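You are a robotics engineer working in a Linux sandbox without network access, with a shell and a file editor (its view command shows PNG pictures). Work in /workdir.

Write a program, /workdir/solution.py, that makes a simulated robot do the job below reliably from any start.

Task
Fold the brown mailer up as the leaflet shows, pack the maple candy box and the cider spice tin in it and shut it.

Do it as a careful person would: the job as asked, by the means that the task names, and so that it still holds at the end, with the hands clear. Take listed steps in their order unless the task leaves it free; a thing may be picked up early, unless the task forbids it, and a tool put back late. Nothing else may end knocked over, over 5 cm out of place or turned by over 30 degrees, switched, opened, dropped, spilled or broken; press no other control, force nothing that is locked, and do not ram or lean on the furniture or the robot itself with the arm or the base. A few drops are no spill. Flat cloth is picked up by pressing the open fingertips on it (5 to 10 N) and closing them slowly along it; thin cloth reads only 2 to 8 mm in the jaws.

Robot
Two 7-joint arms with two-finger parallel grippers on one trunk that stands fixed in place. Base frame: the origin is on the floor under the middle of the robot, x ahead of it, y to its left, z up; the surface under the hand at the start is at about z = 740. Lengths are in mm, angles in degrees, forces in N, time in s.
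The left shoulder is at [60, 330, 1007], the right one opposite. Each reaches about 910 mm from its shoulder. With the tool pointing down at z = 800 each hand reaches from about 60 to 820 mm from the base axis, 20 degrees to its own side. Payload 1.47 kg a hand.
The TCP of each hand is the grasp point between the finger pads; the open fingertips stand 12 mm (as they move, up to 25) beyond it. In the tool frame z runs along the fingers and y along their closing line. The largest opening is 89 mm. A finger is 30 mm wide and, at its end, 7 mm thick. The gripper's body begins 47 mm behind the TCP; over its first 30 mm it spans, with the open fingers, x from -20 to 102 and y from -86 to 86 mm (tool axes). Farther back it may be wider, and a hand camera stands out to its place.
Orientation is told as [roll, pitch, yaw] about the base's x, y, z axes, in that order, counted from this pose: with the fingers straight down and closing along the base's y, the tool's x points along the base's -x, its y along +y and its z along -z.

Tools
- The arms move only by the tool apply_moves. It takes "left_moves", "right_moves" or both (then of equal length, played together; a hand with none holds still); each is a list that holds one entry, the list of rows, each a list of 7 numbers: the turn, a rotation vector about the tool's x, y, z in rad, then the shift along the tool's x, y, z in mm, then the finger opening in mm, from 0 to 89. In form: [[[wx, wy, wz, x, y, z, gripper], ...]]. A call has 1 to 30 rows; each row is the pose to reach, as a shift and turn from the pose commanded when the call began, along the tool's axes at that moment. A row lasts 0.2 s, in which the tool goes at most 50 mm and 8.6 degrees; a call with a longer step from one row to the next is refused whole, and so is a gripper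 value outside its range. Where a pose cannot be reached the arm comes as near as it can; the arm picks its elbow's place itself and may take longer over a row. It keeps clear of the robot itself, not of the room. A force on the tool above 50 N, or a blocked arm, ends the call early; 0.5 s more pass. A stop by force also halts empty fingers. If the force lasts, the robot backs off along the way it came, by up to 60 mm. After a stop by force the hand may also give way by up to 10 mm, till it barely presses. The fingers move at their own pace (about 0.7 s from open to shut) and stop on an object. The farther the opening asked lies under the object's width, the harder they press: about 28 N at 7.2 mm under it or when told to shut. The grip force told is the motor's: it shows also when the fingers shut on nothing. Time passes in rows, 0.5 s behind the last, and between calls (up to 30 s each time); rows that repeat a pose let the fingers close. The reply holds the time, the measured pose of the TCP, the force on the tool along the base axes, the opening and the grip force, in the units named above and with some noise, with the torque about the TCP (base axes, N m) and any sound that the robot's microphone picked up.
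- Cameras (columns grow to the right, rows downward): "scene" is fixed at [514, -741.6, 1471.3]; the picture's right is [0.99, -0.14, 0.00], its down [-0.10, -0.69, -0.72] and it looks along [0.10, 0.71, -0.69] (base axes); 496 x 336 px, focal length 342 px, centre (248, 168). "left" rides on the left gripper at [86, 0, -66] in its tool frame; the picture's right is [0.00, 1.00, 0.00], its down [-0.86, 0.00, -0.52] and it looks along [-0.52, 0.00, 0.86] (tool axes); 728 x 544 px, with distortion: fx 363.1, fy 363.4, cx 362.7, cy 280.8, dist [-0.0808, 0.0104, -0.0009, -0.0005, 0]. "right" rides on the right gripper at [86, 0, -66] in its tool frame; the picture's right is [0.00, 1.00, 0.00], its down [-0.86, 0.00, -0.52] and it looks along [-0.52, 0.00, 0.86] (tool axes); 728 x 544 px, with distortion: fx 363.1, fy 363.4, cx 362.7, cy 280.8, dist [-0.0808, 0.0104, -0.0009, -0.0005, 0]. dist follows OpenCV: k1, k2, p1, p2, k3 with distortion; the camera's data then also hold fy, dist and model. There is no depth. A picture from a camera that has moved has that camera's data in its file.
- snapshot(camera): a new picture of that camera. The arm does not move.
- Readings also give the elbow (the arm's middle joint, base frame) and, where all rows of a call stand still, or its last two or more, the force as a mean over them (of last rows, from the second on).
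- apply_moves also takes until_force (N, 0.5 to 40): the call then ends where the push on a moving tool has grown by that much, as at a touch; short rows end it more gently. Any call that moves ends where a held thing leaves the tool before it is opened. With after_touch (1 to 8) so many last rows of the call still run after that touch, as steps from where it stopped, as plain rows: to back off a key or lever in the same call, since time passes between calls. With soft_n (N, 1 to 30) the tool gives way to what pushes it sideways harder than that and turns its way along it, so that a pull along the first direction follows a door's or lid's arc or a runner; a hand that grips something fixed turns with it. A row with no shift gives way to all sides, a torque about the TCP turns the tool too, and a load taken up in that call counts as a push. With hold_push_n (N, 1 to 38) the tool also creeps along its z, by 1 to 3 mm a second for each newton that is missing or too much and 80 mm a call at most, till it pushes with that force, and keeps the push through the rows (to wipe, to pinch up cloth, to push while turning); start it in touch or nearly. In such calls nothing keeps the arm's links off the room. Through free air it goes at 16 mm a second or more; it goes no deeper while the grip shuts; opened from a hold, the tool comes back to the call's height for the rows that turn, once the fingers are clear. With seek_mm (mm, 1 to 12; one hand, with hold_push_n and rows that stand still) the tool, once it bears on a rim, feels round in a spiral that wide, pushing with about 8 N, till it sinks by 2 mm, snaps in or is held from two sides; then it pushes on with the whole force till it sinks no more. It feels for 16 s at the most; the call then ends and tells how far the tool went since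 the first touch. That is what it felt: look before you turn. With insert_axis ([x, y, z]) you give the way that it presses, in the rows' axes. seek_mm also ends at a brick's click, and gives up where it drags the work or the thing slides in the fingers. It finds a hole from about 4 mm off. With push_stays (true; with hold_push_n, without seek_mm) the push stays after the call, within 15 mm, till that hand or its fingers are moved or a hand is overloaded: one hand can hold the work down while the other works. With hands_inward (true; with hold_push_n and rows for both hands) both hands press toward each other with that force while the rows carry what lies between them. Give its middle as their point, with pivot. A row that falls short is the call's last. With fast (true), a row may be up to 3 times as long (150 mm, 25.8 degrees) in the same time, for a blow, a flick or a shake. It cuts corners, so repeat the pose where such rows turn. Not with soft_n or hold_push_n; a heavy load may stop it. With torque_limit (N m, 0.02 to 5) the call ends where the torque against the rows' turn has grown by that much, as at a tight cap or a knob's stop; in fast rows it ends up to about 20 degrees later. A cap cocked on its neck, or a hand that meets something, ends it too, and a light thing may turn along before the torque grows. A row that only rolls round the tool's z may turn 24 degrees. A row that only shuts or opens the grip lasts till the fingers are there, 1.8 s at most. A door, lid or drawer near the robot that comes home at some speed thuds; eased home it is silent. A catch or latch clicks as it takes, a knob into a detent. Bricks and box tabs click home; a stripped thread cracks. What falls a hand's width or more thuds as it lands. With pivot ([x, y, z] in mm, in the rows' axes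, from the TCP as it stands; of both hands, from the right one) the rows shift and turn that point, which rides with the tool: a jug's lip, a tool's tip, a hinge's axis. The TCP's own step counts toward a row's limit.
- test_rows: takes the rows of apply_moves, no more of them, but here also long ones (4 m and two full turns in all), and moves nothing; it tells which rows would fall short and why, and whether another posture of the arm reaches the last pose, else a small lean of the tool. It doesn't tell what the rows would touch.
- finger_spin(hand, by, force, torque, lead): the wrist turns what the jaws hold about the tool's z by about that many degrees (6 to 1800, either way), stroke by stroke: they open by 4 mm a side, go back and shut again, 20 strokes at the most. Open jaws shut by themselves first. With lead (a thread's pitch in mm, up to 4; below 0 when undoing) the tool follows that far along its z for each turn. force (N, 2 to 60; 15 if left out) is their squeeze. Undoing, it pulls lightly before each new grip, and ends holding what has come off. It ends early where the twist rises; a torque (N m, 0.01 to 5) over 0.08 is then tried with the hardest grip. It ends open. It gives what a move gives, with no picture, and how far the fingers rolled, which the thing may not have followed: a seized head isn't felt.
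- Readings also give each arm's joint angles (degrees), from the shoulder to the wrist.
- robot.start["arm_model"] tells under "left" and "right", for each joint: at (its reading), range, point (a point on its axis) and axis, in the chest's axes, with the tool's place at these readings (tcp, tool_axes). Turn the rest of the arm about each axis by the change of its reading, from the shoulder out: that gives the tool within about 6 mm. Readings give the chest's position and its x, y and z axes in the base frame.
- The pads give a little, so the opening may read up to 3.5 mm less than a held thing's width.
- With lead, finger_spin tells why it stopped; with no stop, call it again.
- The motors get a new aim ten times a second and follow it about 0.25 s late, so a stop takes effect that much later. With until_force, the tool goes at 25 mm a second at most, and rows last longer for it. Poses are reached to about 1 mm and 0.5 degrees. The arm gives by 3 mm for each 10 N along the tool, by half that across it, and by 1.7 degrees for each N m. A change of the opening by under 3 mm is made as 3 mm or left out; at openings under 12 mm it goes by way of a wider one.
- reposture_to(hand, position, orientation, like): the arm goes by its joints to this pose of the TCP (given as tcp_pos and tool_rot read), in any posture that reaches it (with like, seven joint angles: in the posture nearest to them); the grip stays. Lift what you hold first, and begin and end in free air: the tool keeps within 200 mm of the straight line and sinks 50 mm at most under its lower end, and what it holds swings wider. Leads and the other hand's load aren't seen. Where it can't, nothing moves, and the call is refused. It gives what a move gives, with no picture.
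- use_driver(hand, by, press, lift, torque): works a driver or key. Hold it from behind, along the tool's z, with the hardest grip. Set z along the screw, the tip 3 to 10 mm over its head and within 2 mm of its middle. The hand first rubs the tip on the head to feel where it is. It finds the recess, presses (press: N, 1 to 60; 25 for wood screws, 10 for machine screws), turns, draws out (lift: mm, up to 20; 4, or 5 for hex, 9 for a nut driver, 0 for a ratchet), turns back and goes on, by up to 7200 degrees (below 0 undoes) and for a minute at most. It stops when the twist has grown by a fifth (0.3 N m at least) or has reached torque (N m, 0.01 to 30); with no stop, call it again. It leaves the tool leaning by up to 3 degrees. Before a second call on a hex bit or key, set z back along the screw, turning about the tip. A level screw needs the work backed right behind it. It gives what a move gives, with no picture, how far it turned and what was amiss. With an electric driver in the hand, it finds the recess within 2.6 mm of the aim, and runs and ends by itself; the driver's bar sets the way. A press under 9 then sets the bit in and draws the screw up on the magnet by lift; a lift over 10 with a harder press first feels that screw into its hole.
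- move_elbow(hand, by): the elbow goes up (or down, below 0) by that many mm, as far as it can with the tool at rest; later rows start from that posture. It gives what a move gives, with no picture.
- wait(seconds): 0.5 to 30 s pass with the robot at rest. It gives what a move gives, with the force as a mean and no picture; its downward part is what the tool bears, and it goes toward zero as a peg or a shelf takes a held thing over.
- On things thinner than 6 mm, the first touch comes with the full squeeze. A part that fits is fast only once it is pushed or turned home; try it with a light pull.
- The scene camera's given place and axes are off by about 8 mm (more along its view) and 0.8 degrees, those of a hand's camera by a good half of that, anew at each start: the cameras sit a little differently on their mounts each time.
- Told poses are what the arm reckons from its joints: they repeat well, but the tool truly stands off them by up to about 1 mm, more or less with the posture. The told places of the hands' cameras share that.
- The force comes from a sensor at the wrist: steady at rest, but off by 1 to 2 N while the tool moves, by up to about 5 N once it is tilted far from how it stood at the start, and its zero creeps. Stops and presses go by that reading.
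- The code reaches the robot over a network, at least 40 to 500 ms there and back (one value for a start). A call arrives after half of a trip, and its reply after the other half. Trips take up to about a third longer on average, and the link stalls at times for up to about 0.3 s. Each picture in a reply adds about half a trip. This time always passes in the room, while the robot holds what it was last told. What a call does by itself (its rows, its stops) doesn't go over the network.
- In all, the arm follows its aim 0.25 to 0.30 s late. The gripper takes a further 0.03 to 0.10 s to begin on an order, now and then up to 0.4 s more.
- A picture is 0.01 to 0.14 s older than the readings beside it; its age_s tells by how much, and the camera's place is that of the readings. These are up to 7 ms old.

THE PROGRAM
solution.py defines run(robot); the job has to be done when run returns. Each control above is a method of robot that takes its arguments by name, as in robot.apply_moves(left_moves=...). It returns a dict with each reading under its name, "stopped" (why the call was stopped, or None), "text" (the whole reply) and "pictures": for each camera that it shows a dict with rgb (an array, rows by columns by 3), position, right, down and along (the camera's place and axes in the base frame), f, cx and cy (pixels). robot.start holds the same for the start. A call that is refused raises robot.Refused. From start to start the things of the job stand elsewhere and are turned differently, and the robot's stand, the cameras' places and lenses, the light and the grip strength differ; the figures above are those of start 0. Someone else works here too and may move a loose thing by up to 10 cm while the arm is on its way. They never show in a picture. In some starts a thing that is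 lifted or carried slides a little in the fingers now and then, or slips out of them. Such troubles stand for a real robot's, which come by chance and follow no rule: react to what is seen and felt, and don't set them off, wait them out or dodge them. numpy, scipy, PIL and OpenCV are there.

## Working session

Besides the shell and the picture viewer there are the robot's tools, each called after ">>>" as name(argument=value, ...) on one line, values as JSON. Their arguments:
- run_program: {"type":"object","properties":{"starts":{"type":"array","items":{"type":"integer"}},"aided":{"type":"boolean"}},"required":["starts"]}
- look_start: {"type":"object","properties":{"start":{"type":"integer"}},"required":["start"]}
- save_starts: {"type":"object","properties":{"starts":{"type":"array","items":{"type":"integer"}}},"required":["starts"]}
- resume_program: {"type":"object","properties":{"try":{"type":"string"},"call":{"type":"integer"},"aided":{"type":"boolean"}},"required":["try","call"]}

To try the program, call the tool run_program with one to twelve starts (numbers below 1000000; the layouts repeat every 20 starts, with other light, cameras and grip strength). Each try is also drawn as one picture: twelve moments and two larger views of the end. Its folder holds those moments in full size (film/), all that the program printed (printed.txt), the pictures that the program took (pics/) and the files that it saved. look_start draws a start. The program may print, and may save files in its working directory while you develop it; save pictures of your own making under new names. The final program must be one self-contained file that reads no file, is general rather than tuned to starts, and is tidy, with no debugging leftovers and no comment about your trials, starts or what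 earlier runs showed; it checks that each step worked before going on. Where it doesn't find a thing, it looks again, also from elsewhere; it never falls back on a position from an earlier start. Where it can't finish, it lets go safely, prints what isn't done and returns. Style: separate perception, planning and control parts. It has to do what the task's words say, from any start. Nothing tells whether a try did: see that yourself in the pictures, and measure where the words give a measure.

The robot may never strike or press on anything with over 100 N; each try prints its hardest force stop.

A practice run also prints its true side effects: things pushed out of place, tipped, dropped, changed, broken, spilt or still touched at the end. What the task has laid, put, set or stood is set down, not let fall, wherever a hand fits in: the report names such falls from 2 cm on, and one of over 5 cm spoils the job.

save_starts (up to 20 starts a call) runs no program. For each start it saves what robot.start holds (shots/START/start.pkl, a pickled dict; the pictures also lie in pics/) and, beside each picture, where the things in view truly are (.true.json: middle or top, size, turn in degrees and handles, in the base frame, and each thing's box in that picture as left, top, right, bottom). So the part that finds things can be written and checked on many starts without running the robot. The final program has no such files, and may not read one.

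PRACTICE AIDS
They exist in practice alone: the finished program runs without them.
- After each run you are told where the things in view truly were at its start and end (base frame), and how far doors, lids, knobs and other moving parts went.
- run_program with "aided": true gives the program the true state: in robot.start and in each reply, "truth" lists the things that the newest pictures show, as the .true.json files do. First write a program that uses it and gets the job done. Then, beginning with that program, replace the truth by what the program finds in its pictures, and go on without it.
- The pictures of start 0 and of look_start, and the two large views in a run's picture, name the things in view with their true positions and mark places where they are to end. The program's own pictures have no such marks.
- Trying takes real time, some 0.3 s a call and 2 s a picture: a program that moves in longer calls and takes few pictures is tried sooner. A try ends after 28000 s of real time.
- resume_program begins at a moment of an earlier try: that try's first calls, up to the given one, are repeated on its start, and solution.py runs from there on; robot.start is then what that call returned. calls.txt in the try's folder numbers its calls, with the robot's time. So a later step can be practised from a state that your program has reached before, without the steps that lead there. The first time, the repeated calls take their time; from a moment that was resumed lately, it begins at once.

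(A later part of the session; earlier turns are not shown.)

```bash
cd /workdir; ls; echo ------; cat dev/lib.py
```

```text
dev
pics
runs
shots
solution.py
start0
------
import numpy as np, math, json, pickle, time
from scipy.spatial.transform import Rotation as Rot
np.set_printoptions(precision=1,suppress=True,linewidth=200)
R0=np.diag([-1.,1.,-1.])
def rpy(r=0,p=0,y=0): return Rot.from_euler('xyz',[r,p,y],degrees=True).as_matrix()@R0
def to_rpy(R): return Rot.from_matrix(R@R0.T).as_euler('xyz',degrees=True)
def rot(axis,deg):
    a=np.array(axis,float); return Rot.from_rotvec(a/np.linalg.norm(a)*math.radians(deg)).as_matrix()
def V(*a): return np.array(a,float)
X,Y,Z=np.eye(3)
def ang(Ra,Rb): return math.degrees(np.linalg.norm(Rot.from_matrix(Ra.T@Rb).as_rotvec()))
SHORT={'front wall':'FW','back wall':'BW','left front ear':'LFE','right front ear':'RFE','left back ear':'LBE','right back ear':'RBE','left outer wall':'LO','left wall top':'LT','left inner wall':'LI','right outer wall':'RO','right wall top':'RT','right inner wall':'RI','lid':'LID','left lid wing':'LW','right lid wing':'RW','tuck flap':'TF'}
class Bot:
    def __init__(s,robot):
        s.r=robot; s.last=robot.start; s.cmd={}; s.grip={}; s.truth={}; s.fresh={}; s.n=0
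        s.take(robot.start)
        for h in ('left','right'):
            s.cmd[h]=s.meas(h); s.grip[h]=min(89,max(0,s.last[h+'_gripper_width']))
    def take(s,rep):
        if 'left_tcp_pos' in rep: s.last=rep
        tr=rep.get('truth')
        if tr:
            s.fresh={t['name']:t for t in tr}
            s.truth.update(s.fresh)
        return rep
    def meas(s,h): return V(*s.last[h+'_tcp_pos']), rpy(*s.last[h+'_tool_rot'])
    def force(s,h): return V(*s.last[h+'_force'])
    def snap(s,c): s.n+=1; return s.take(s.r.snapshot(camera=c))
    def interp(s,h,wps,v=40,w=7.5):
        p,R=s.cmd[h]; g=s.grip[h]; out=[]
        for wp in wps:
            p1=p if wp[0] is None else V(*wp[0]); R1=R if wp[1] is None else wp[1]; g1=g if wp[2] is None else wp[2]
            vv=wp[3] if len(wp)>3 else v
            rv=Rot.from_matrix(R.T@R1).as_rotvec()
            n=max(1,math.ceil(np.linalg.norm(p1-p)/vv-1e-6),math.ceil(math.degrees(np.linalg.norm(rv))/w-1e-6))
            for i in range(1,n+1):
                out.append((p+(p1-p)*i/n,R@Rot.from_rotvec(rv*i/n).as_matrix(),g+(g1-g)*i/n))
            p,R,g=p1,R1,g1
        return out
    def rows(s,h,path):
        p0,R0_=s.cmd[h]
        return [[*map(float,Rot.from_matrix(R0_.T@R).as_rotvec()),*map(float,R0_.T@(p-p0)),float(g)] for p,R,g in path]
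    def play(s,paths,**kw):
        n=max(len(p) for p in paths.values())
        paths={h:p+[p[-1]]*(n-len(p)) for h,p in paths.items()}
        for i in range(0,n,30):
            a={h+'_moves':[s.rows(h,p[i:i+30])] for h,p in paths.items()}
            s.n+=1
            rep=s.take(s.r.apply_moves(**a,**kw))
            for h,p in paths.items():
                e=p[i:i+30][-1]; s.cmd[h]=(e[0],e[1]); s.grip[h]=e[2]
            extra=[l for l in rep['text'].split('\n') if not any(l.startswith(k) for k in ('t:','left_','right_','chest','left joints allow','right joints allow'))]
            extra=[l.split('; the commanded')[0].replace('the force on the tool changed by as much as was asked','touch') for l in extra]
            if extra: print('  NOTE',s.n,extra)
            if rep['stopped']:
                for h in paths: s.cmd[h]=s.meas(h)
                break
            bad=False
            for h in paths:
                p,R=s.meas(h)
                if np.linalg.norm(p-s.cmd[h][0])>3+0.6*np.linalg.norm(s.force(h)) or ang(R,s.cmd[h][1])>3:
                    if not kw: print('  SHORT',h,p-s.cmd[h][0],round(ang(R,s.cmd[h][1]),1),s.last[h+'_joint angles'])
                    s.cmd[h]=(p,R); bad=True
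            if bad: break
        return rep
    def go(s,h,*wps,v=40,**kw):
        return s.play({h:s.interp(h,wps,v)},**kw)
    def go2(s,l,r,v=40,**kw):
        return s.play({'left':s.interp('left',l,v),'right':s.interp('right',r,v)},**kw)
    def repost(s,h,p,R,like=None):
        s.n+=1
        kw={} if like is None else {'like':[float(a) for a in like]}
        rep=s.take(s.r.reposture_to(hand=h,position=[float(a) for a in p],orientation=[float(a) for a in to_rpy(R)],**kw))
        s.cmd[h]=s.meas(h); return rep
    def st(s,h,tag=''):
        L=s.last; p,R=s.meas(h)
        print(f"[{s.n}] {tag} t={L['t']:.1f} {h[0]}",L[h+'_tcp_pos'],'err',np.round(p-s.cmd[h][0],1),'rot',L[h+'_tool_rot'],'F',L[h+'_force'],'w',L[h+'_gripper_width'],'J',[round(a) for a in L[h+'_joint angles']])
    def tr(s,tag=''):
        o=[]
        for n,k in SHORT.items():
            t=s.fresh.get('brown mailer '+n)
            if t: o.append(f"{k}={t['now']:.0f}")
        m=s.fresh.get('brown mailer')
        print(f'[{s.n}] {tag}',' '.join(o), (m['centre'],m['yaw'],m['tilt']) if m else '')

def reach_of(g): return float(np.interp(g,[0,15,30,45,60,75,89],[23.8,24.3,24.1,22.8,20.4,16.6,11.5]))
class Frame:
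    """box frame: u to the back, v to the left, w up from the table top"""
    def __init__(s,x,y,yaw,z=740.): s.C=V(x,y,z); s.yaw=yaw; s.R=rot(Z,yaw)
    def p(s,u,v,w): return s.C+s.R@V(u,v,w)
    def inv(s,p): return s.R.T@(np.array(p)-s.C)
    def tip(s,u,v,w,R,g=0,sp=None):
        Rw=s.R@R
        wp=(s.p(u,v,w)-reach_of(g)*Rw[:,2],Rw,g)
        return wp if sp is None else wp+(sp,)
    def where(s,b,h):
        p,R=b.meas(h); return s.inv(p+reach_of(b.grip[h])*R[:,2])
def true_frame(b):
    T=b.fresh; m=T['brown mailer']; yaw=m['yaw']+90
    A=[];B=[]
    for n,uv in {'front wall':(-54,0),'back wall':(54,0),'left outer wall':(0,98),'right outer wall':(0,-98)}.items():
        t=T.get('brown mailer '+n)
        if t: A.append(uv); B.append(t['pivot'][:2])
    A.append((0,0)); B.append(m['centre'][:2])
    A=np.array(A,float);B=np.array(B,float)
    if len(A)>=4:
        a=A-A.mean(0); c=B-B.mean(0); y2=math.degrees(math.atan2((a[:,0]*c[:,1]-a[:,1]*c[:,0]).sum(),(a*c).sum()))
        yaw=float(np.clip(y2,yaw-.5,yaw+.5))
    C=B.mean(0)-(rot(Z,yaw)[:2,:2]@A.mean(0))
    print('frame',C,round(yaw,1))
    return Frame(C[0],C[1],yaw)
def rep(b,F,h,tag=''):
    L=b.last
    print(f"[{b.n}] {tag} {h[0]} tip",F.where(b,h),'F',F.R.T@b.force(h),'w',L[h+'_gripper_width'])
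def up(b,h,dz,v=40): return b.go(h,(b.cmd[h][0]+[0,0,dz],None,None),v=v)
def shift(b,h,d,v=40,**kw): return b.go(h,(b.cmd[h][0]+d,None,None),v=v,**kw)
def press(b,h,N,d=-Z,k=0.4,tol=1.5,maxstep=5):
    for i in range(8):
        f=-b.force(h)@d
        if abs(f-N)<tol: break
        shift(b,h,d*float(np.clip((N-f)*k,-maxstep,maxstep)),v=3)
    return -b.force(h)@d
def A(b,k):
    for n,s in SHORT.items():
        if s==k:
            t=b.fresh.get('brown mailer '+n); return None if t is None else t['now']
def hold(b,h,N,rows=3):
    r=b.go(h,*[(None,None,None)]*rows,hold_push_n=N,push_stays=True)
    b.cmd[h]=b.meas(h); return r
def rep2(b,F,tag=''):
    m=b.fresh.get('brown mailer',{})
    print(f"[{b.n}] {tag}",*[f"{h[0]}{F.where(b,h)} F{F.R.T@b.force(h)}" for h in ('left','right')],m.get('centre'),m.get('yaw'),m.get('tilt'))
def drag(b,h,F0,F1,uv,R,N=8):
    b.go(h,F0.tip(*uv,100,R,89),F0.tip(*uv,15,R,89))
    b.go(h,F0.tip(*uv,-5,R,89,3),until_force=3)
    w=F0.where(b,h)[2]
    b.go(h,(None,None,None),(None,None,None),hold_push_n=N); b.cmd[h]=b.meas(h)
    b.go(h,F1.tip(*uv,w,R,89,12),hold_push_n=N); b.cmd[h]=b.meas(h)
    up(b,h,30,v=10)
def tool(z,x):
    z=V(*z); z/=np.linalg.norm(z); x=V(*x); x=x-z*(x@z); x/=np.linalg.norm(x); return np.column_stack([x,np.cross(z,x),z])
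def sd(a): return math.sin(math.radians(a))
def cd(a): return math.cos(math.radians(a))
def isfake(b): return 'fake' in vars(b.r)
def sync(b,h): b.cmd[h]=b.meas(h)
def holdv(b,h,N,rows=4):
    ax=b.cmd[h][1].T@-Z
    kw={} if ax[2]>0.999 else {'insert_axis':[float(a) for a in ax]}
    b.go(h,*[(None,None,None)]*rows,hold_push_n=N,push_stays=True,**kw); sync(b,h)
def tf(b,F):
    return F if isfake(b) else true_frame(b)
```

```bash
cd /workdir; cat dev/stages.py; echo -----; cat solution.py; echo ------; cat dev/fake.py; echo -----; cat dev/kin.py; echo ----; cat dev/sheet.py; echo; cat dev/vis.py
```

```text
from lib import *
EDGE=440
def stage_drag(b,F0,F1):
    h='right' if F0.C[1]<0 else 'left'; s=1 if h=='left' else -1
    R=rpy(0,0,s*max(15,15-s*F0.yaw)); uv=(10,s*30)
    o='left' if h=='right' else 'right'
    b.play({h:b.interp(h,[F0.tip(*uv,100,R,89),F0.tip(*uv,12,R,89)],48),o:b.interp(o,[([420,-s*300,950],rpy(0,0,-s*20),89)],48)})
    b.go(h,F0.tip(*uv,-5,R,89,5),until_force=3)
    w=F0.where(b,h)[2]
    b.go(h,(None,None,None),F1.tip(*uv,w,R,89,15),(None,None,None),hold_push_n=8); sync(b,h)
    up(b,h,40); sync(b,h)
def back_pusher(F,phi,rho,gam,v=-62):
    R=tool((0,cd(gam),-sd(gam)),(1,0,0)); hh=15*abs(sd(phi))+7*abs(cd(phi))+1.5
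    return F.tip(54+rho*cd(phi)+hh*sd(phi),v,1.5+rho*sd(phi)-hh*cd(phi),R,0)
def stage_back(b,F):
    RH=rot(Y,-40)@rpy(0,0,0); RP=tool((0,cd(28),-sd(28)),(1,0,0))
    def hp(u,w,sp=40): return F.tip(u+15*cd(40),30,w+15*sd(40),RH,89,sp)
    b.go('right',F.tip(140,-200,130,rpy(0,0,-100),0),F.tip(165,-190,100,rpy(0,0,-180),0),F.tip(165,-160,30,RP,0))
    b.go('left',hp(-100,70),hp(-100,8))
    b.go('left',hp(-100,0,5),hp(-98,-15,5)); b.tr('seesaw'); b.snap('right')
    b.go('right',F.tip(165,-150,12,RP,0),F.tip(165,-62,12,RP,0,20)); rep2(b,F,'under')
    b.go('left',hp(-100,5,8),hp(-100,40),hp(0,40),hp(0,5,10),hp(0,2,3)); rep2(b,F,'on floor')
    holdv(b,'left',20); rep2(b,F,'hold'); b.tr()
    for seg in ([(15,111,25),(25,111,20),(35,108,15),(45,100,12),(55,92,10)],[(65,82,10),(75,72,10),(85,62,12),(95,54,15),(105,48,20)],[(113,46,24),(121,46,28),(129,46,30)],[(134,46,30),(139,46,30)]):
        b.go('right',*[back_pusher(F,*a) for a in seg]); rep2(b,F,seg[-1]); b.tr()
    b.snap('scene'); b.take(b.r.wait(seconds=6)); b.tr()
    b.go('right',*[back_pusher(F,a,50,25) for a in (120,100,80,60)],F.tip(130,-190,80,RP,0)); b.tr('free'); b.snap('right')
-----
import sys
sys.path.insert(0,'/workdir/dev')
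from stages import *
def run(robot):
    b=Bot(robot); F0=true_frame(b)
    F=Frame(EDGE+28,-20,0)
    stage_drag(b,F0,F)
    F=tf(b,F)
    stage_back(b,F)
------
"""dry-run robot: IK along the rows, joint ranges, hand-hand / table clearance"""
import sys,pickle,json,importlib.util
sys.path.insert(0,'/workdir/dev')
from lib import *
from kin import Arm
from scipy.spatial import cKDTree
def boxpts(x,y,z,s=9):
    g=np.meshgrid(*[np.linspace(a,b,max(2,int((b-a)/s)+1)) for a,b in (x,y,z)],indexing='ij')
    P=np.stack([a.ravel() for a in g],1); lo=P.min(0); hi=P.max(0)
    return P[((P==lo)|(P==hi)).any(1)]
_c={}
def hand_pts(g):
    g=int(round(g/4)*4)
    if g in _c: return _c[g]
    L=reach_of(g); parts={}
    for s in (-1,1):
        m=V(1,s,1)
        parts['pad%d'%s]=boxpts((-15,15),(g/2,g/2+7),(L-41,L),5)*m
        parts['bar%d'%s]=boxpts((-9,9),(g/2+7,g/2+12),(L-41,L-6),5)*m
        parts['knuckle%d'%s]=np.vstack([boxpts((-17,17),(g/2+2,g/2+18),(L-54,L-41)),boxpts((-12,12),(g/2+10,g/2+30),(L-66,L-54)),boxpts((-8,8),(g/2+20,g/2+41),(L-90,L-62))])*m
    parts['body']=boxpts((-30,30),(-42,42),(-150,-50)); parts['box']=boxpts((-57,-30),(-20,20),(-130,-88))
    parts['cam']=boxpts((68,104),(-16,16),(-92,-56)); parts['stalk']=np.linspace((86,0,-80),(35,0,-150),10)
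    a=np.linspace(0,2*np.pi,24); parts['wrist']=np.array([(42*np.cos(t),42*np.sin(t),z) for t in a for z in range(-290,-149,14)])
    N=np.concatenate([[k]*len(v) for k,v in parts.items()]); _c[g]=(np.vstack(list(parts.values())),N); return _c[g]
class Fake:
    class Refused(Exception): pass
    def __init__(s,i,edge=440,verbose=True):
        d=pickle.load(open(f'/workdir/shots/{i}/start.pkl','rb')); s.edge=edge; s.verbose=verbose
        T={}
        for c in ['scene','left','right']:
            for t in json.load(open(f'/workdir/shots/{i}/pics/000_{c}.true.json'))['things']: T[t['name']]=t
        s.truth=list(T.values()); d['truth']=s.truth; s.start=d; s.t=0; s.n=0; s.fake=True
        s.arm={h:Arm(d,h) for h in ('left','right')}; s.q={h:s.arm[h].q0.copy() for h in s.arm}
        s.pose={h:s.arm[h].fk(s.q[h])[:2] for h in s.arm}; s.g={h:89 for h in s.arm}; s.tag=''; s.floor=743
    def reply(s,stopped=None):
        r={'t':s.t,'stopped':stopped,'text':'t: 0','pictures':{},'truth':s.truth}
        for h in s.arm:
            p,R=s.pose[h]; r.update({h+'_tcp_pos':np.round(p,1).tolist(),h+'_tool_rot':np.round(to_rpy(R),2).tolist(),h+'_force':[0,0,0],h+'_ft_torque':[0,0,0],h+'_gripper_width':s.g[h],h+'_grip_force':0,h+'_joint angles':np.round(s.q[h]).tolist()})
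        return r
    def cloud(s,h):
        P,N=hand_pts(s.g[h]); p,R=s.pose[h]; return p+P@R.T,N
    def apply_moves(s,left_moves=None,right_moves=None,until_force=None,**kw):
        mv={h:m[0] for h,m in (('left',left_moves),('right',right_moves)) if m}; p0=dict(s.pose); s.n+=1
        n=len(next(iter(mv.values()))); stopped=None; worst={h:(999,0,0,(999,'')) for h in mv}; gap=(999,'')
        assert n<=30
        for i in range(n):
            for h,m in mv.items():
                r=np.array(m[i]); p,R=p0[h]; p=p+R@r[3:6]; R=R@Rot.from_rotvec(r[:3]).as_matrix()
                assert np.linalg.norm(p-s.pose[h][0])<=50.01 and (ang(R,s.pose[h][1])<=8.6 or (ang(R,s.pose[h][1])<24 and R[:,2]@s.pose[h][1][:,2]>0.99999)),(s.n,i)
                s.pose[h]=(p,R); s.g[h]=r[6]; a=s.arm[h]
                q,ep,er=a.ik(p,R,s.q[h],margin=1); s.q[h]=q
                mg=np.minimum(q-a.lim[:,0],a.lim[:,1]-q); P,N=s.cloud(h)
                k=(P[:,0]>s.edge); low=(P[k,2].min()-740,N[k][P[k,2].argmin()]) if k.any() else (999,'')
                w=worst[h]; worst[h]=((mg.min(),mg.argmin()+1) if mg.min()<w[0] else w[:2])+(max(w[2],ep+er),min(w[3],low))
                if until_force and P[:,2].min()<=s.floor and i>0: stopped='touch'
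            (P,N),(Q,M)=s.cloud('left'),s.cloud('right'); dd,j=cKDTree(P).query(Q,distance_upper_bound=120); k=dd.argmin()
            if dd[k]<gap[0]: gap=(dd[k],N[j[k]]+'/'+M[k])
            s.t+=0.2
            if stopped: break
        s.t+=0.75
        if s.verbose: print(f'    #{s.n} t={s.t:.0f} n={n}',*[f"{h[0]}: J{w[1]}m{w[0]:.0f}{' MISS%.0f'%w[2] if w[2]>1 else ''} low{w[3][0]:.0f}{w[3][1]} q{s.q[h].round().astype(int).tolist()}".replace(', ',',') for h,w in worst.items()],f'gap{gap[0]:.0f}{gap[1]}' if gap[0]<70 else '')
        return s.reply(stopped)
    def wait(s,seconds): s.t+=seconds+.2; return s.reply()
    def snapshot(s,camera): return {'pictures':{camera:s.start['pictures'][camera]},'text':''}
if __name__=='__main__':
    sp=importlib.util.spec_from_file_location('sol','/workdir/solution.py'); m=importlib.util.module_from_spec(sp); sp.loader.exec_module(m)
    m.run(Fake(int(sys.argv[1]),float(sys.argv[2]) if len(sys.argv)>2 else 440))
-----
import numpy as np, math
from scipy.spatial.transform import Rotation as Rot
def _rod(a,t):
    K=np.array([[0,-a[2],a[1]],[a[2],0,-a[0]],[-a[1],a[0],0]]); return np.eye(3)+math.sin(t)*K+(1-math.cos(t))*K@K
class Arm:
    def __init__(s,start,h):
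        m=start['arm_model'][h]; c=np.array(start['chest position'])
        s.q0=np.array(m['at']); s.lim=np.array(m['range']); s.pt=np.array(m['point'])+c
        s.ax=np.array(m['axis']); s.ax/=np.linalg.norm(s.ax,axis=1)[:,None]
        s.tcp=np.array(m['tcp'])+c; s.R=Rot.from_matrix(np.array(m['tool_axes']).T).as_matrix()
    def fk(s,q):
        R=np.eye(3); t=np.zeros(3); P=[];A=[]
        for i in range(7):
            P.append(R@s.pt[i]+t); A.append(R@s.ax[i])
            r=_rod(s.ax[i],math.radians(q[i]-s.q0[i])); t=t+R@(s.pt[i]-r@s.pt[i]); R=R@r
        return R@s.tcp+t,R@s.R,np.array(P),np.array(A)
    def ik(s,p,R,q,it=60,qref=None,margin=3):
        q=np.array(q,float)
        for k in range(it):
            pp,RR,P,A=s.fk(q)
            e=np.r_[(p-pp)/300,Rot.from_matrix(R@RR.T).as_rotvec()]
            if np.linalg.norm(e)<1e-4 and (qref is None or k>15): break
            J=np.vstack([np.cross(A,pp-P).T/300,A.T])
            Ji=J.T@np.linalg.inv(J@J.T+1e-3*np.eye(6))
            d=Ji@e
            if qref is not None and k<it-15: d+=(np.eye(7)-Ji@J)@np.radians(qref-q)*0.3
            m=np.abs(d).max()
            if m>0.3: d*=0.3/m
            q=np.clip(q+np.degrees(d),s.lim[:,0]+margin,s.lim[:,1]-margin)
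        pp,RR,P,A=s.fk(q)
        return q,np.linalg.norm(p-pp),math.degrees(np.linalg.norm(Rot.from_matrix(R@RR.T).as_rotvec()))
----
import sys,glob,os
from PIL import Image, ImageDraw
# usage: sheet.py [run|last] cols scale [filter...]  
run=sys.argv[1]
if run=='last': run=sorted(glob.glob('/workdir/runs/*'))[-1]
else: run=glob.glob('/workdir/runs/'+run+'*')[0]
cols=int(sys.argv[2]); sc=float(sys.argv[3])
fs=[f for f in sorted(glob.glob(run+'/pics/*.png')) if not os.path.basename(f).startswith('000_')]
if len(sys.argv)>4:
    a=sys.argv[4]
    if ':' in a:
        i,j=a.split(':'); fs=fs[int(i) if i else None:int(j) if j else None]
    else: fs=[f for f in fs if any(k in os.path.basename(f) for k in sys.argv[4:])]
w,h=int(728*sc),int(544*sc)
W=Image.new('RGB',(w*cols,h*((len(fs)+cols-1)//cols)))
for k,f in enumerate(fs):
    im=Image.open(f).convert('RGB')
    if 'scene' in f: im=im.resize((w,int(w*336/496)),Image.LANCZOS)
    else: im=im.resize((w,h),Image.LANCZOS)
    ImageDraw.Draw(im).text((4,4),os.path.basename(f)[:-4],fill=(255,255,0))
    W.paste(im,(w*(k%cols),h*(k//cols)))
W.save('/workdir/pics/a.png'); print(run,len(fs),W.size)

import numpy as np, json, cv2
def load(path):
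    c=json.load(open(path.replace('.png','.json')))
    c={k:(np.array(v,float) if isinstance(v,list) else v) for k,v in c.items()}
    c['rgb']=cv2.imread(path)[:,:,::-1].copy(); return c
def project(c,P):
    d=np.asarray(P,float)-c['position']
    z=d@c['along']; x=d@c['right']/z; y=d@c['down']/z
    if 'dist' in c:
        k1,k2,p1,p2,k3=c['dist']; r2=x*x+y*y; k=1+k1*r2+k2*r2*r2+k3*r2**3
        x,y=x*k+2*p1*x*y+p2*(r2+2*x*x), y*k+p1*(r2+2*y*y)+2*p2*x*y
    return np.stack([c['cx']+c['f']*x, c['cy']+c.get('fy',c['f'])*y],-1)
def ray(c,px):
    px=np.asarray(px,float).reshape(-1,1,2)
    K=np.array([[c['f'],0,c['cx']],[0,c.get('fy',c['f']),c['cy']],[0,0,1]])
    n=cv2.undistortPointsIter(px,K,np.array(c.get('dist',np.zeros(5))),None,None,(3,50,1e-9)).reshape(-1,2)
    return n[:,:1]*c['right']+n[:,1:]*c['down']+c['along']
def ortho(c,O,eu,ev,ur,vr,s):
    u=np.arange(ur[0],ur[1],1/s); v=np.arange(vr[0],vr[1],1/s)
    P=O+u[:,None,None]*eu+v[None,:,None]*ev
    q=project(c,P).astype(np.float32)
    return cv2.remap(c['rgb'],q[...,0],q[...,1],cv2.INTER_CUBIC)
```

```bash
cd /workdir; ls start0/pics shots/0/pics; ls pics | head -50; cat shots/0/pics/000_scene.true.json | head -c 5000
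```

```text
shots/0/pics:
000_left.json
000_left.png
000_left.true.json
000_right.json
000_right.png
000_right.true.json
000_scene.json
000_scene.png
000_scene.true.json

start0/pics:
000_left.json
000_left.png
000_right.json
000_right.png
000_scene.json
000_scene.png
a.png
all_scene.png
b.png
{"time_s": 0.0, "things": [{"name": "brown mailer", "centre": [600.0, -109.0, 741.0], "size": [196.0, 108.0, 3.0], "yaw": -91.0, "tilt": 0, "foot_top_z": [740.0, 743.0], "box": [224, 174, 272, 232]}, {"name": "maple candy box", "centre": [568.0, 284.0, 748.0], "size": [110.0, 55.0, 16.0], "yaw": -34.0, "tilt": 0, "foot_top_z": [740.0, 756.0], "box": [205, 109, 240, 128]}, {"name": "brown mailer inside", "top": [604.0, -109.0, 743.0], "size": [152.0, 81.0], "yaw": -91.0}, {"name": "cider spice tin", "centre": [582.0, -384.0, 748.0], "size": [85.0, 52.0, 16.0], "yaw": -41.0, "tilt": 0, "foot_top_z": [740.0, 756.0], "box": [234, 274, 278, 314]}, {"name": "brown mailer right front ear", "centre": [516.0, -226.0, 741.0], "handles": [[520.0, -245.0, 741.0]], "moves": "turns", "axis": [-1.0, 0.02, 0.0], "pivot": [514.0, -203.0, 741.0], "now": -0.0, "shut_open": [90.0, 0.0], "box": [208, 230, 231, 249]}, {"name": "brown mailer right inner wall", "centre": [597.0, -302.0, 741.0], "handles": [[596.0, -324.0, 741.0]], "moves": "turns", "axis": [-1.0, 0.02, 0.0], "pivot": [597.0, -273.0, 741.0], "now": 0.0, "shut_open": [90.0, 0.0], "box": [234, 249, 279, 275]}, {"name": "brown mailer right wall top", "centre": [597.0, -270.0, 741.0], "moves": "turns", "axis": [-1.0, 0.02, 0.0], "pivot": [597.0, -266.0, 741.0], "now": 0.0, "shut_open": [90.0, 0.0], "box": [234, 246, 276, 253]}, {"name": "brown mailer right outer wall", "centre": [598.0, -237.0, 741.0], "moves": "turns", "axis": [-1.0, 0.02, 0.0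], "pivot": [598.0, -207.0, 741.0], "now": -0.0, "shut_open": [90.0, 0.0], "box": [230, 227, 277, 252]}, {"name": "brown mailer front wall", "centre": [517.0, -108.0, 741.0], "moves": "turns", "axis": [0.02, 1.0, 0.0], "pivot": [546.0, -108.0, 741.0], "now": 0.0, "shut_open": [90.0, 0.0], "box": [205, 178, 230, 233]}, {"name": "brown mailer right back ear", "centre": [680.0, -229.0, 741.0], "handles": [[676.0, -248.0, 741.0]], "moves": "turns", "axis": [-1.0, 0.02, 0.0], "pivot": [683.0, -206.0, 741.0], "now": 0.0, "shut_open": [90.0, 0.0], "box": [273, 224, 295, 242]}, {"name": "brown mailer back wall", "centre": [684.0, -111.0, 741.0], "moves": "turns", "axis": [-0.02, -1.0, 0.0], "pivot": [654.0, -110.0, 741.0], "now": -0.0, "shut_open": [90.0, 0.0], "box": [261, 173, 294, 226]}, {"name": "brown mailer left front ear", "centre": [520.0, 11.0, 741.0], "handles": [[525.0, 29.0, 741.0]], "moves": "turns", "axis": [1.0, -0.02, 0.0], "pivot": [518.0, -13.0, 741.0], "now": -0.0, "shut_open": [90.0, 0.0], "box": [206, 167, 224, 180]}, {"name": "brown mailer right lid wing", "centre": [764.0, -221.0, 741.0], "handles": [[775.0, -242.0, 741.0]], "moves": "turns", "axis": [-1.0, 0.02, 0.0], "pivot": [762.0, -199.0, 741.0], "now": 0.0, "shut_open": [90.0, 0.0], "box": [295, 217, 330, 235]}, {"name": "brown mailer left inner wall", "centre": [604.0, 84.0, 741.0], "handles": [[604.0, 105.0, 741.0]], "moves": "turns", "axis": [1.0, -0.02, 0.0], "pivot": [603.0, 55.0, 741.0], "now": 0.0, "shut_open": [90.0, 0.0], "box": [224, 148, 256, 162]}, {"name": "brown mailer left wall top", "centre": [603.0, 52.0, 741.0], "moves": "turns", "axis": [1.0, -0.02, 0.0], "pivot": [603.0, 48.0, 741.0], "now": 0.0, "shut_open": [90.0, 0.0], "box": [224, 159, 257, 164]}, {"name": "brown mailer left outer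 wall", "centre": [603.0, 19.0, 741.0], "moves": "turns", "axis": [1.0, -0.02, 0.0], "pivot": [602.0, -11.0, 741.0], "now": -0.0, "shut_open": [90.0, 0.0], "box": [223, 161, 261, 177]}]}
```

View /workdir/start0/pics/000_scene.png

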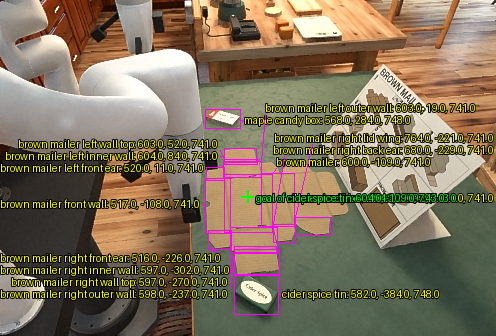

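View /workdir/shots/0/pics/000_left.png

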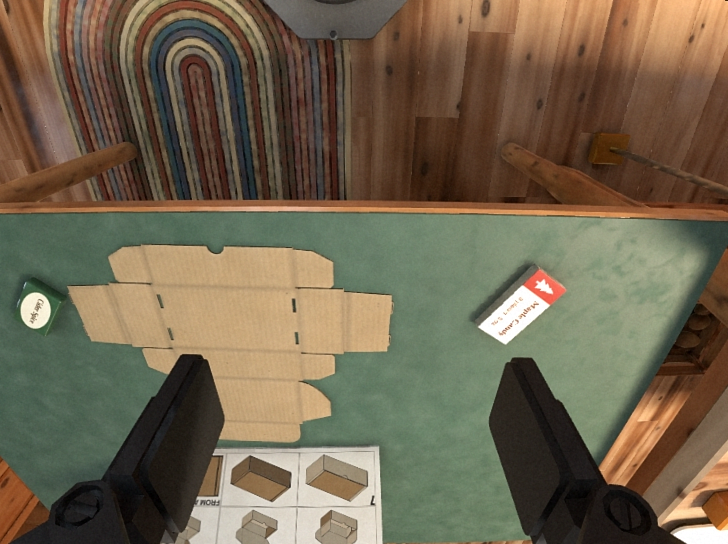

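>>> run_program(starts=[0], aided=true)

```text
start 0: the program ran to its end; ended at 43 s after 20 calls; force stops 0; side effects: gift box on the floor; picture: runs/015_start0/film.png
truly, at the start (base frame, mm): brown mailer middle [600.0, -109.0, 741.0], turned -91.0 degrees; maple candy box middle [568.0, 284.0, 748.0], turned -34.0 degrees; brown mailer inside top [604.0, -109.0, 743.0], turned -91.0 degrees; cider spice tin middle [582.0, -384.0, 748.0], turned -41.0 degrees; brown mailer right front ear middle [516.0, -226.0, 741.0], turned to -0.0 degrees (shut 90.0, open 0.0); brown mailer right inner wall middle [597.0, -302.0, 741.0], turned to 0.0 degrees (shut 90.0, open 0.0); brown mailer right wall top middle [597.0, -270.0, 741.0], turned to 0.0 degrees (shut 90.0, open 0.0); brown mailer right outer wall middle [598.0, -237.0, 741.0], turned to -0.0 degrees (shut 90.0, open 0.0); brown mailer front wall middle [517.0, -108.0, 741.0], turned to 0.0 degrees (shut 90.0, open 0.0); brown mailer right back ear middle [680.0, -229.0, 741.0], turned to 0.0 degrees (shut 90.0, open 0.0); brown mailer back wall middle [684.0, -111.0, 741.0], turned to -0.0 degrees (shut 90.0, open 0.0); brown mailer left front ear middle [520.0, 11.0, 741.0], turned to -0.0 degrees (shut 90.0, open 0.0); brown mailer right lid wing middle [764.0, -221.0, 741.0], turned to 0.0 degrees (shut 90.0, open 0.0); brown mailer left inner wall middle [604.0, 84.0, 741.0], turned to 0.0 degrees (shut 90.0, open 0.0); brown mailer left wall top middle [603.0, 52.0, 741.0], turned to 0.0 degrees (shut 90.0, open 0.0); brown mailer left outer wall middle [603.0, 19.0, 741.0], turned to -0.0 degrees (shut 90.0, open 0.0)
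truly, at the end (base frame, mm): brown mailer middle [579.0, 273.0, 24.0], turned 163.0 degrees; maple candy box middle [568.0, 284.0, 748.0], turned -34.0 degrees; brown mailer inside top [577.0, 269.0, 25.0], turned 163.0 degrees; cider spice tin middle [582.0, -384.0, 748.0], turned -41.0 degrees; mailer leaflet middle [986.0, -97.0, 873.0], turned -87.0 degrees
truly, parts that move: brown mailer right front ear turns from 90 (shut) to 0 (open) degrees: -0 at the start, -0 to 0.1 on the way, 0 at the end; brown mailer right inner wall turns from 90 (shut) to 0 (open) degrees: 0 at the start, 0 to 0 on the way, -0 at the end; brown mailer right wall top turns from 90 (shut) to 0 (open) degrees: 0 at the start, 0 to 0 on the way, -0 at the end; brown mailer right outer wall turns from 90 (shut) to 0 (open) degrees: -0 at the start, -0.5 to -0 on the way, -0.5 at the end; brown mailer front wall turns from 90 (shut) to 0 (open) degrees: 0 at the start, -1.7 to 0.1 on the way, -1 at the end; brown mailer right back ear turns from 90 (shut) to 0 (open) degrees: 0 at the start, 0 to 1.2 on the way, 1.2 at the end; brown mailer back wall turns from 90 (shut) to 0 (open) degrees: -0 at the start, -0.8 to -0 on the way, -0.3 at the end; brown mailer left front ear turns from 90 (shut) to 0 (open) degrees: -0 at the start, -0 to 1.8 on the way, -0 at the end
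frame [ 600. -109.] -1.1
  NOTE 2 ['stopped in row 4 (right hand): touch']
  SHORT right [-3.3  0.  -4.6] 0.2 [158.9, -39.3, -120.9, 117.7, -45.3, 49.8, -100.2]
frame [503.8 -44.6] -8.1
[8] seesaw FW=-2 BW=-1 LFE=2 RFE=0 LBE=0 LO=0 LT=0 LI=0 LID=-0 LW=0 RW=0 TF=0 ([436.0, -73.0, 739.0], -122.0, 39)
[10] under l[-89.4  30.4  -5.7] F[-3.3 -1.8 -1.6] r[165.7 -63.3  14.4] F[-3.5 -6.3 11.4] [423.0, 93.0, 605.0] 96.0 84
  NOTE 11 ['heard: thud, thud']
[11] on floor l[ 9.8 30.6 11.6] F[ 0.2 -0.4 -0.3] r[165.9 -63.1  14.4] F[-1.7 -3.9  8.5] [579.0, 273.0, 24.0] 163.0 8
[12] hold l[10.5 29.5 10.6] F[-8.1  4.9 21.3] r[165.8 -63.1  14.6] F[-0.7 -3.6  8. ] [579.0, 273.0, 24.0] 163.0 8
[12]   ([579.0, 273.0, 24.0], 163.0, 8)
[13] (55, 92, 10) l[10.6 29.4 10.6] F[-6.6  3.6 19.5] r[121.8 -62.   66. ] F[-0.2  0.1  0.2] [579.0, 273.0, 24.0] 163.0 8
[13]   ([579.0, 273.0, 24.0], 163.0, 8)
[14] (105, 48, 20) l[10.6 29.4 10.6] F[-6.4  3.6 19.5] r[ 59.  -62.   51.3] F[-0.5  0.   0.1] [579.0, 273.0, 24.0] 163.0 8
[14]   ([579.0, 273.0, 24.0], 163.0, 8)
[15] (129, 46, 30) l[10.6 29.3 10.6] F[-6.2  3.  19.3] r[ 39.1 -62.   47.4] F[-0.3  0.1  0. ] [579.0, 273.0, 24.0] 163.0 8
[15]   ([579.0, 273.0, 24.0], 163.0, 8)
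[16] (139, 46, 30) l[10.6 29.3 10.6] F[-6.1  3.2 19.1] r[ 30.7 -62.2  43.3] F[-0.1  0.1  0.2] [579.0, 273.0, 24.0] 163.0 8
[16]   ([579.0, 273.0, 24.0], 163.0, 8)
[17]   ([579.0, 273.0, 24.0], 163.0, 8)
[18] free  ([579.0, 273.0, 24.0], 163.0, 8)
```

```bash
cd /workdir; cat runs/015_start0/calls.txt | cut -c1-200; ls runs/015_start0 runs/015_start0/film
```

```text
1 2.2 s apply_moves
2 3.6 s apply_moves
3 6.8 s apply_moves
4 7.7 s apply_moves
5 14.4 s apply_moves
6 15.8 s apply_moves
7 18.8 s apply_moves
8 20.6 s apply_moves
9 20.7 s snapshot
10 22.6 s apply_moves
11 25.6 s apply_moves
12 27.0 s apply_moves
13 29.5 s apply_moves
14 31.2 s apply_moves
15 32.5 s apply_moves
16 33.5 s apply_moves
17 33.6 s snapshot
18 40.2 s wait
19 42.4 s apply_moves
20 42.5 s snapshot
runs/015_start0:
calls.txt
film
film.png
pics
printed.txt
solution.py

runs/015_start0/film:
00_0s.png
01_7s.png
02_7s.png
03_14s.png
04_21s.png
05_26s.png
06_26s.png
07_31s.png
08_34s.png
09_40s.png
10_40s.png
11_43s.png
```

View /workdir/runs/015_start0/film.png

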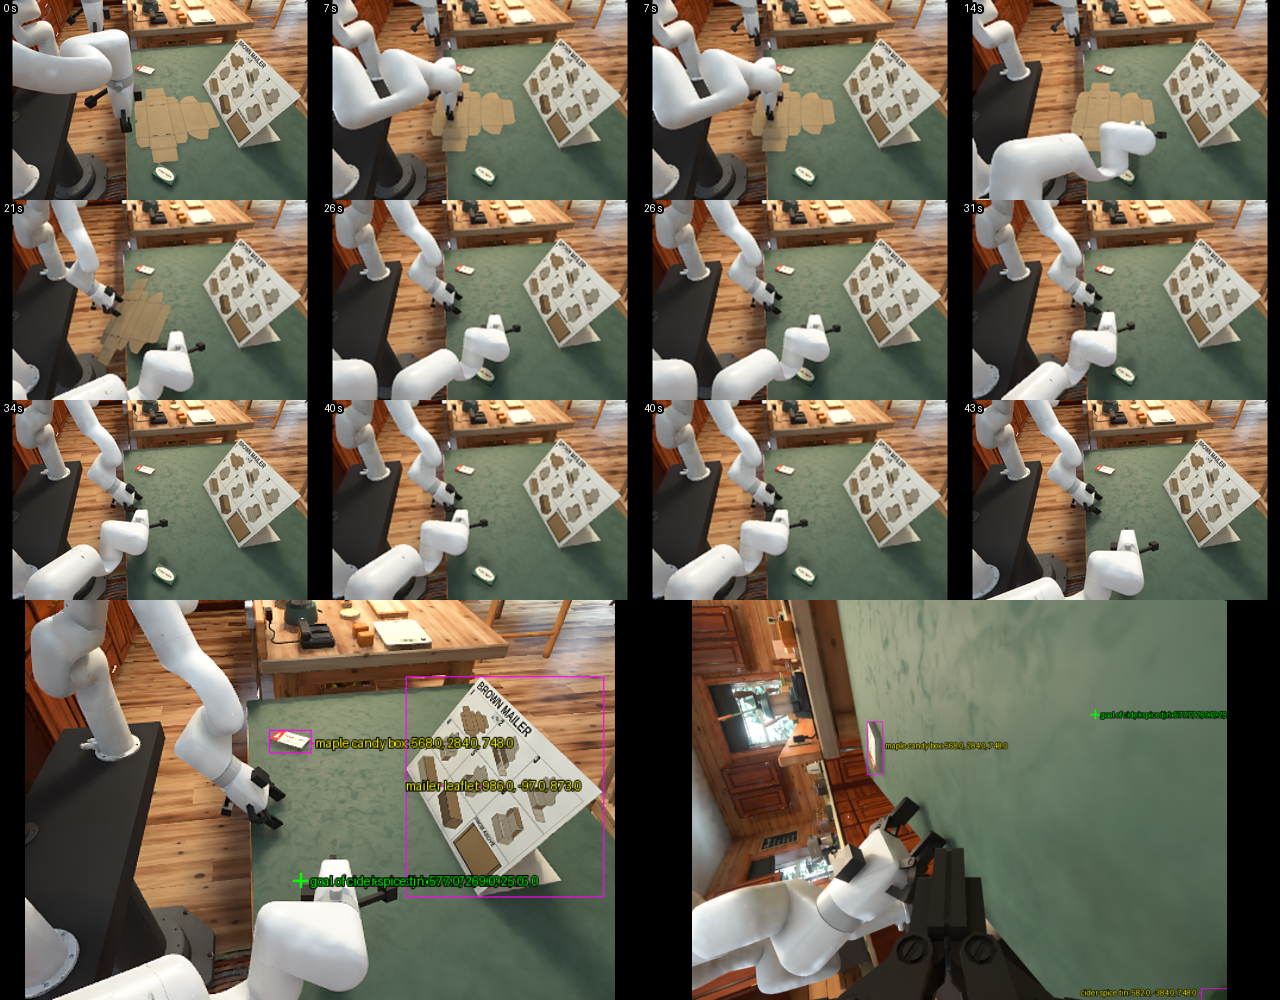

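```bash
cd /workdir; python3 -c "
from PIL import Image
import glob
fs=sorted(glob.glob('runs/015_start0/film/*.png'))[1:5]
ims=[Image.open(f).convert('RGB') for f in fs]
print(ims[0].size)
w,h=ims[0].size
W=Image.new('RGB',(2*w,2*h))
for k,i in enumerate(ims): W.paste(i,(w*(k%2),h*(k//2)))
W=W.resize((1300,int(1300*h/w)),Image.LANCZOS); W.save('pics/a.png')
"; cat runs/015_start0/printed.txt | head -20
```

```text
(640, 400)
frame [ 600. -109.] -1.1
  NOTE 2 ['stopped in row 4 (right hand): touch']
  SHORT right [-3.3  0.  -4.6] 0.2 [158.9, -39.3, -120.9, 117.7, -45.3, 49.8, -100.2]
frame [503.8 -44.6] -8.1
[8] seesaw FW=-2 BW=-1 LFE=2 RFE=0 LBE=0 LO=0 LT=0 LI=0 LID=-0 LW=0 RW=0 TF=0 ([436.0, -73.0, 739.0], -122.0, 39)
[10] under l[-89.4  30.4  -5.7] F[-3.3 -1.8 -1.6] r[165.7 -63.3  14.4] F[-3.5 -6.3 11.4] [423.0, 93.0, 605.0] 96.0 84
  NOTE 11 ['heard: thud, thud']
[11] on floor l[ 9.8 30.6 11.6] F[ 0.2 -0.4 -0.3] r[165.9 -63.1  14.4] F[-1.7 -3.9  8.5] [579.0, 273.0, 24.0] 163.0 8
[12] hold l[10.5 29.5 10.6] F[-8.1  4.9 21.3] r[165.8 -63.1  14.6] F[-0.7 -3.6  8. ] [579.0, 273.0, 24.0] 163.0 8
[12]   ([579.0, 273.0, 24.0], 163.0, 8)
[13] (55, 92, 10) l[10.6 29.4 10.6] F[-6.6  3.6 19.5] r[121.8 -62.   66. ] F[-0.2  0.1  0.2] [579.0, 273.0, 24.0] 163.0 8
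[13]   ([579.0, 273.0, 24.0], 163.0, 8)
[14] (105, 48, 20) l[10.6 29.4 10.6] F[-6.4  3.6 19.5] r[ 59.  -62.   51.3] F[-0.5  0.   0.1] [579.0, 273.0, 24.0] 163.0 8
[14]   ([579.0, 273.0, 24.0], 163.0, 8)
[15] (129, 46, 30) l[10.6 29.3 10.6] F[-6.2  3.  19.3] r[ 39.1 -62.   47.4] F[-0.3  0.1  0. ] [579.0, 273.0, 24.0] 163.0 8
[15]   ([579.0, 273.0, 24.0], 163.0, 8)
[16] (139, 46, 30) l[10.6 29.3 10.6] F[-6.1  3.2 19.1] r[ 30.7 -62.2  43.3] F[-0.1  0.1  0.2] [579.0, 273.0, 24.0] 163.0 8
[16]   ([579.0, 273.0, 24.0], 163.0, 8)
[17]   ([579.0, 273.0, 24.0], 163.0, 8)
[18] free  ([579.0, 273.0, 24.0], 163.0, 8)
```

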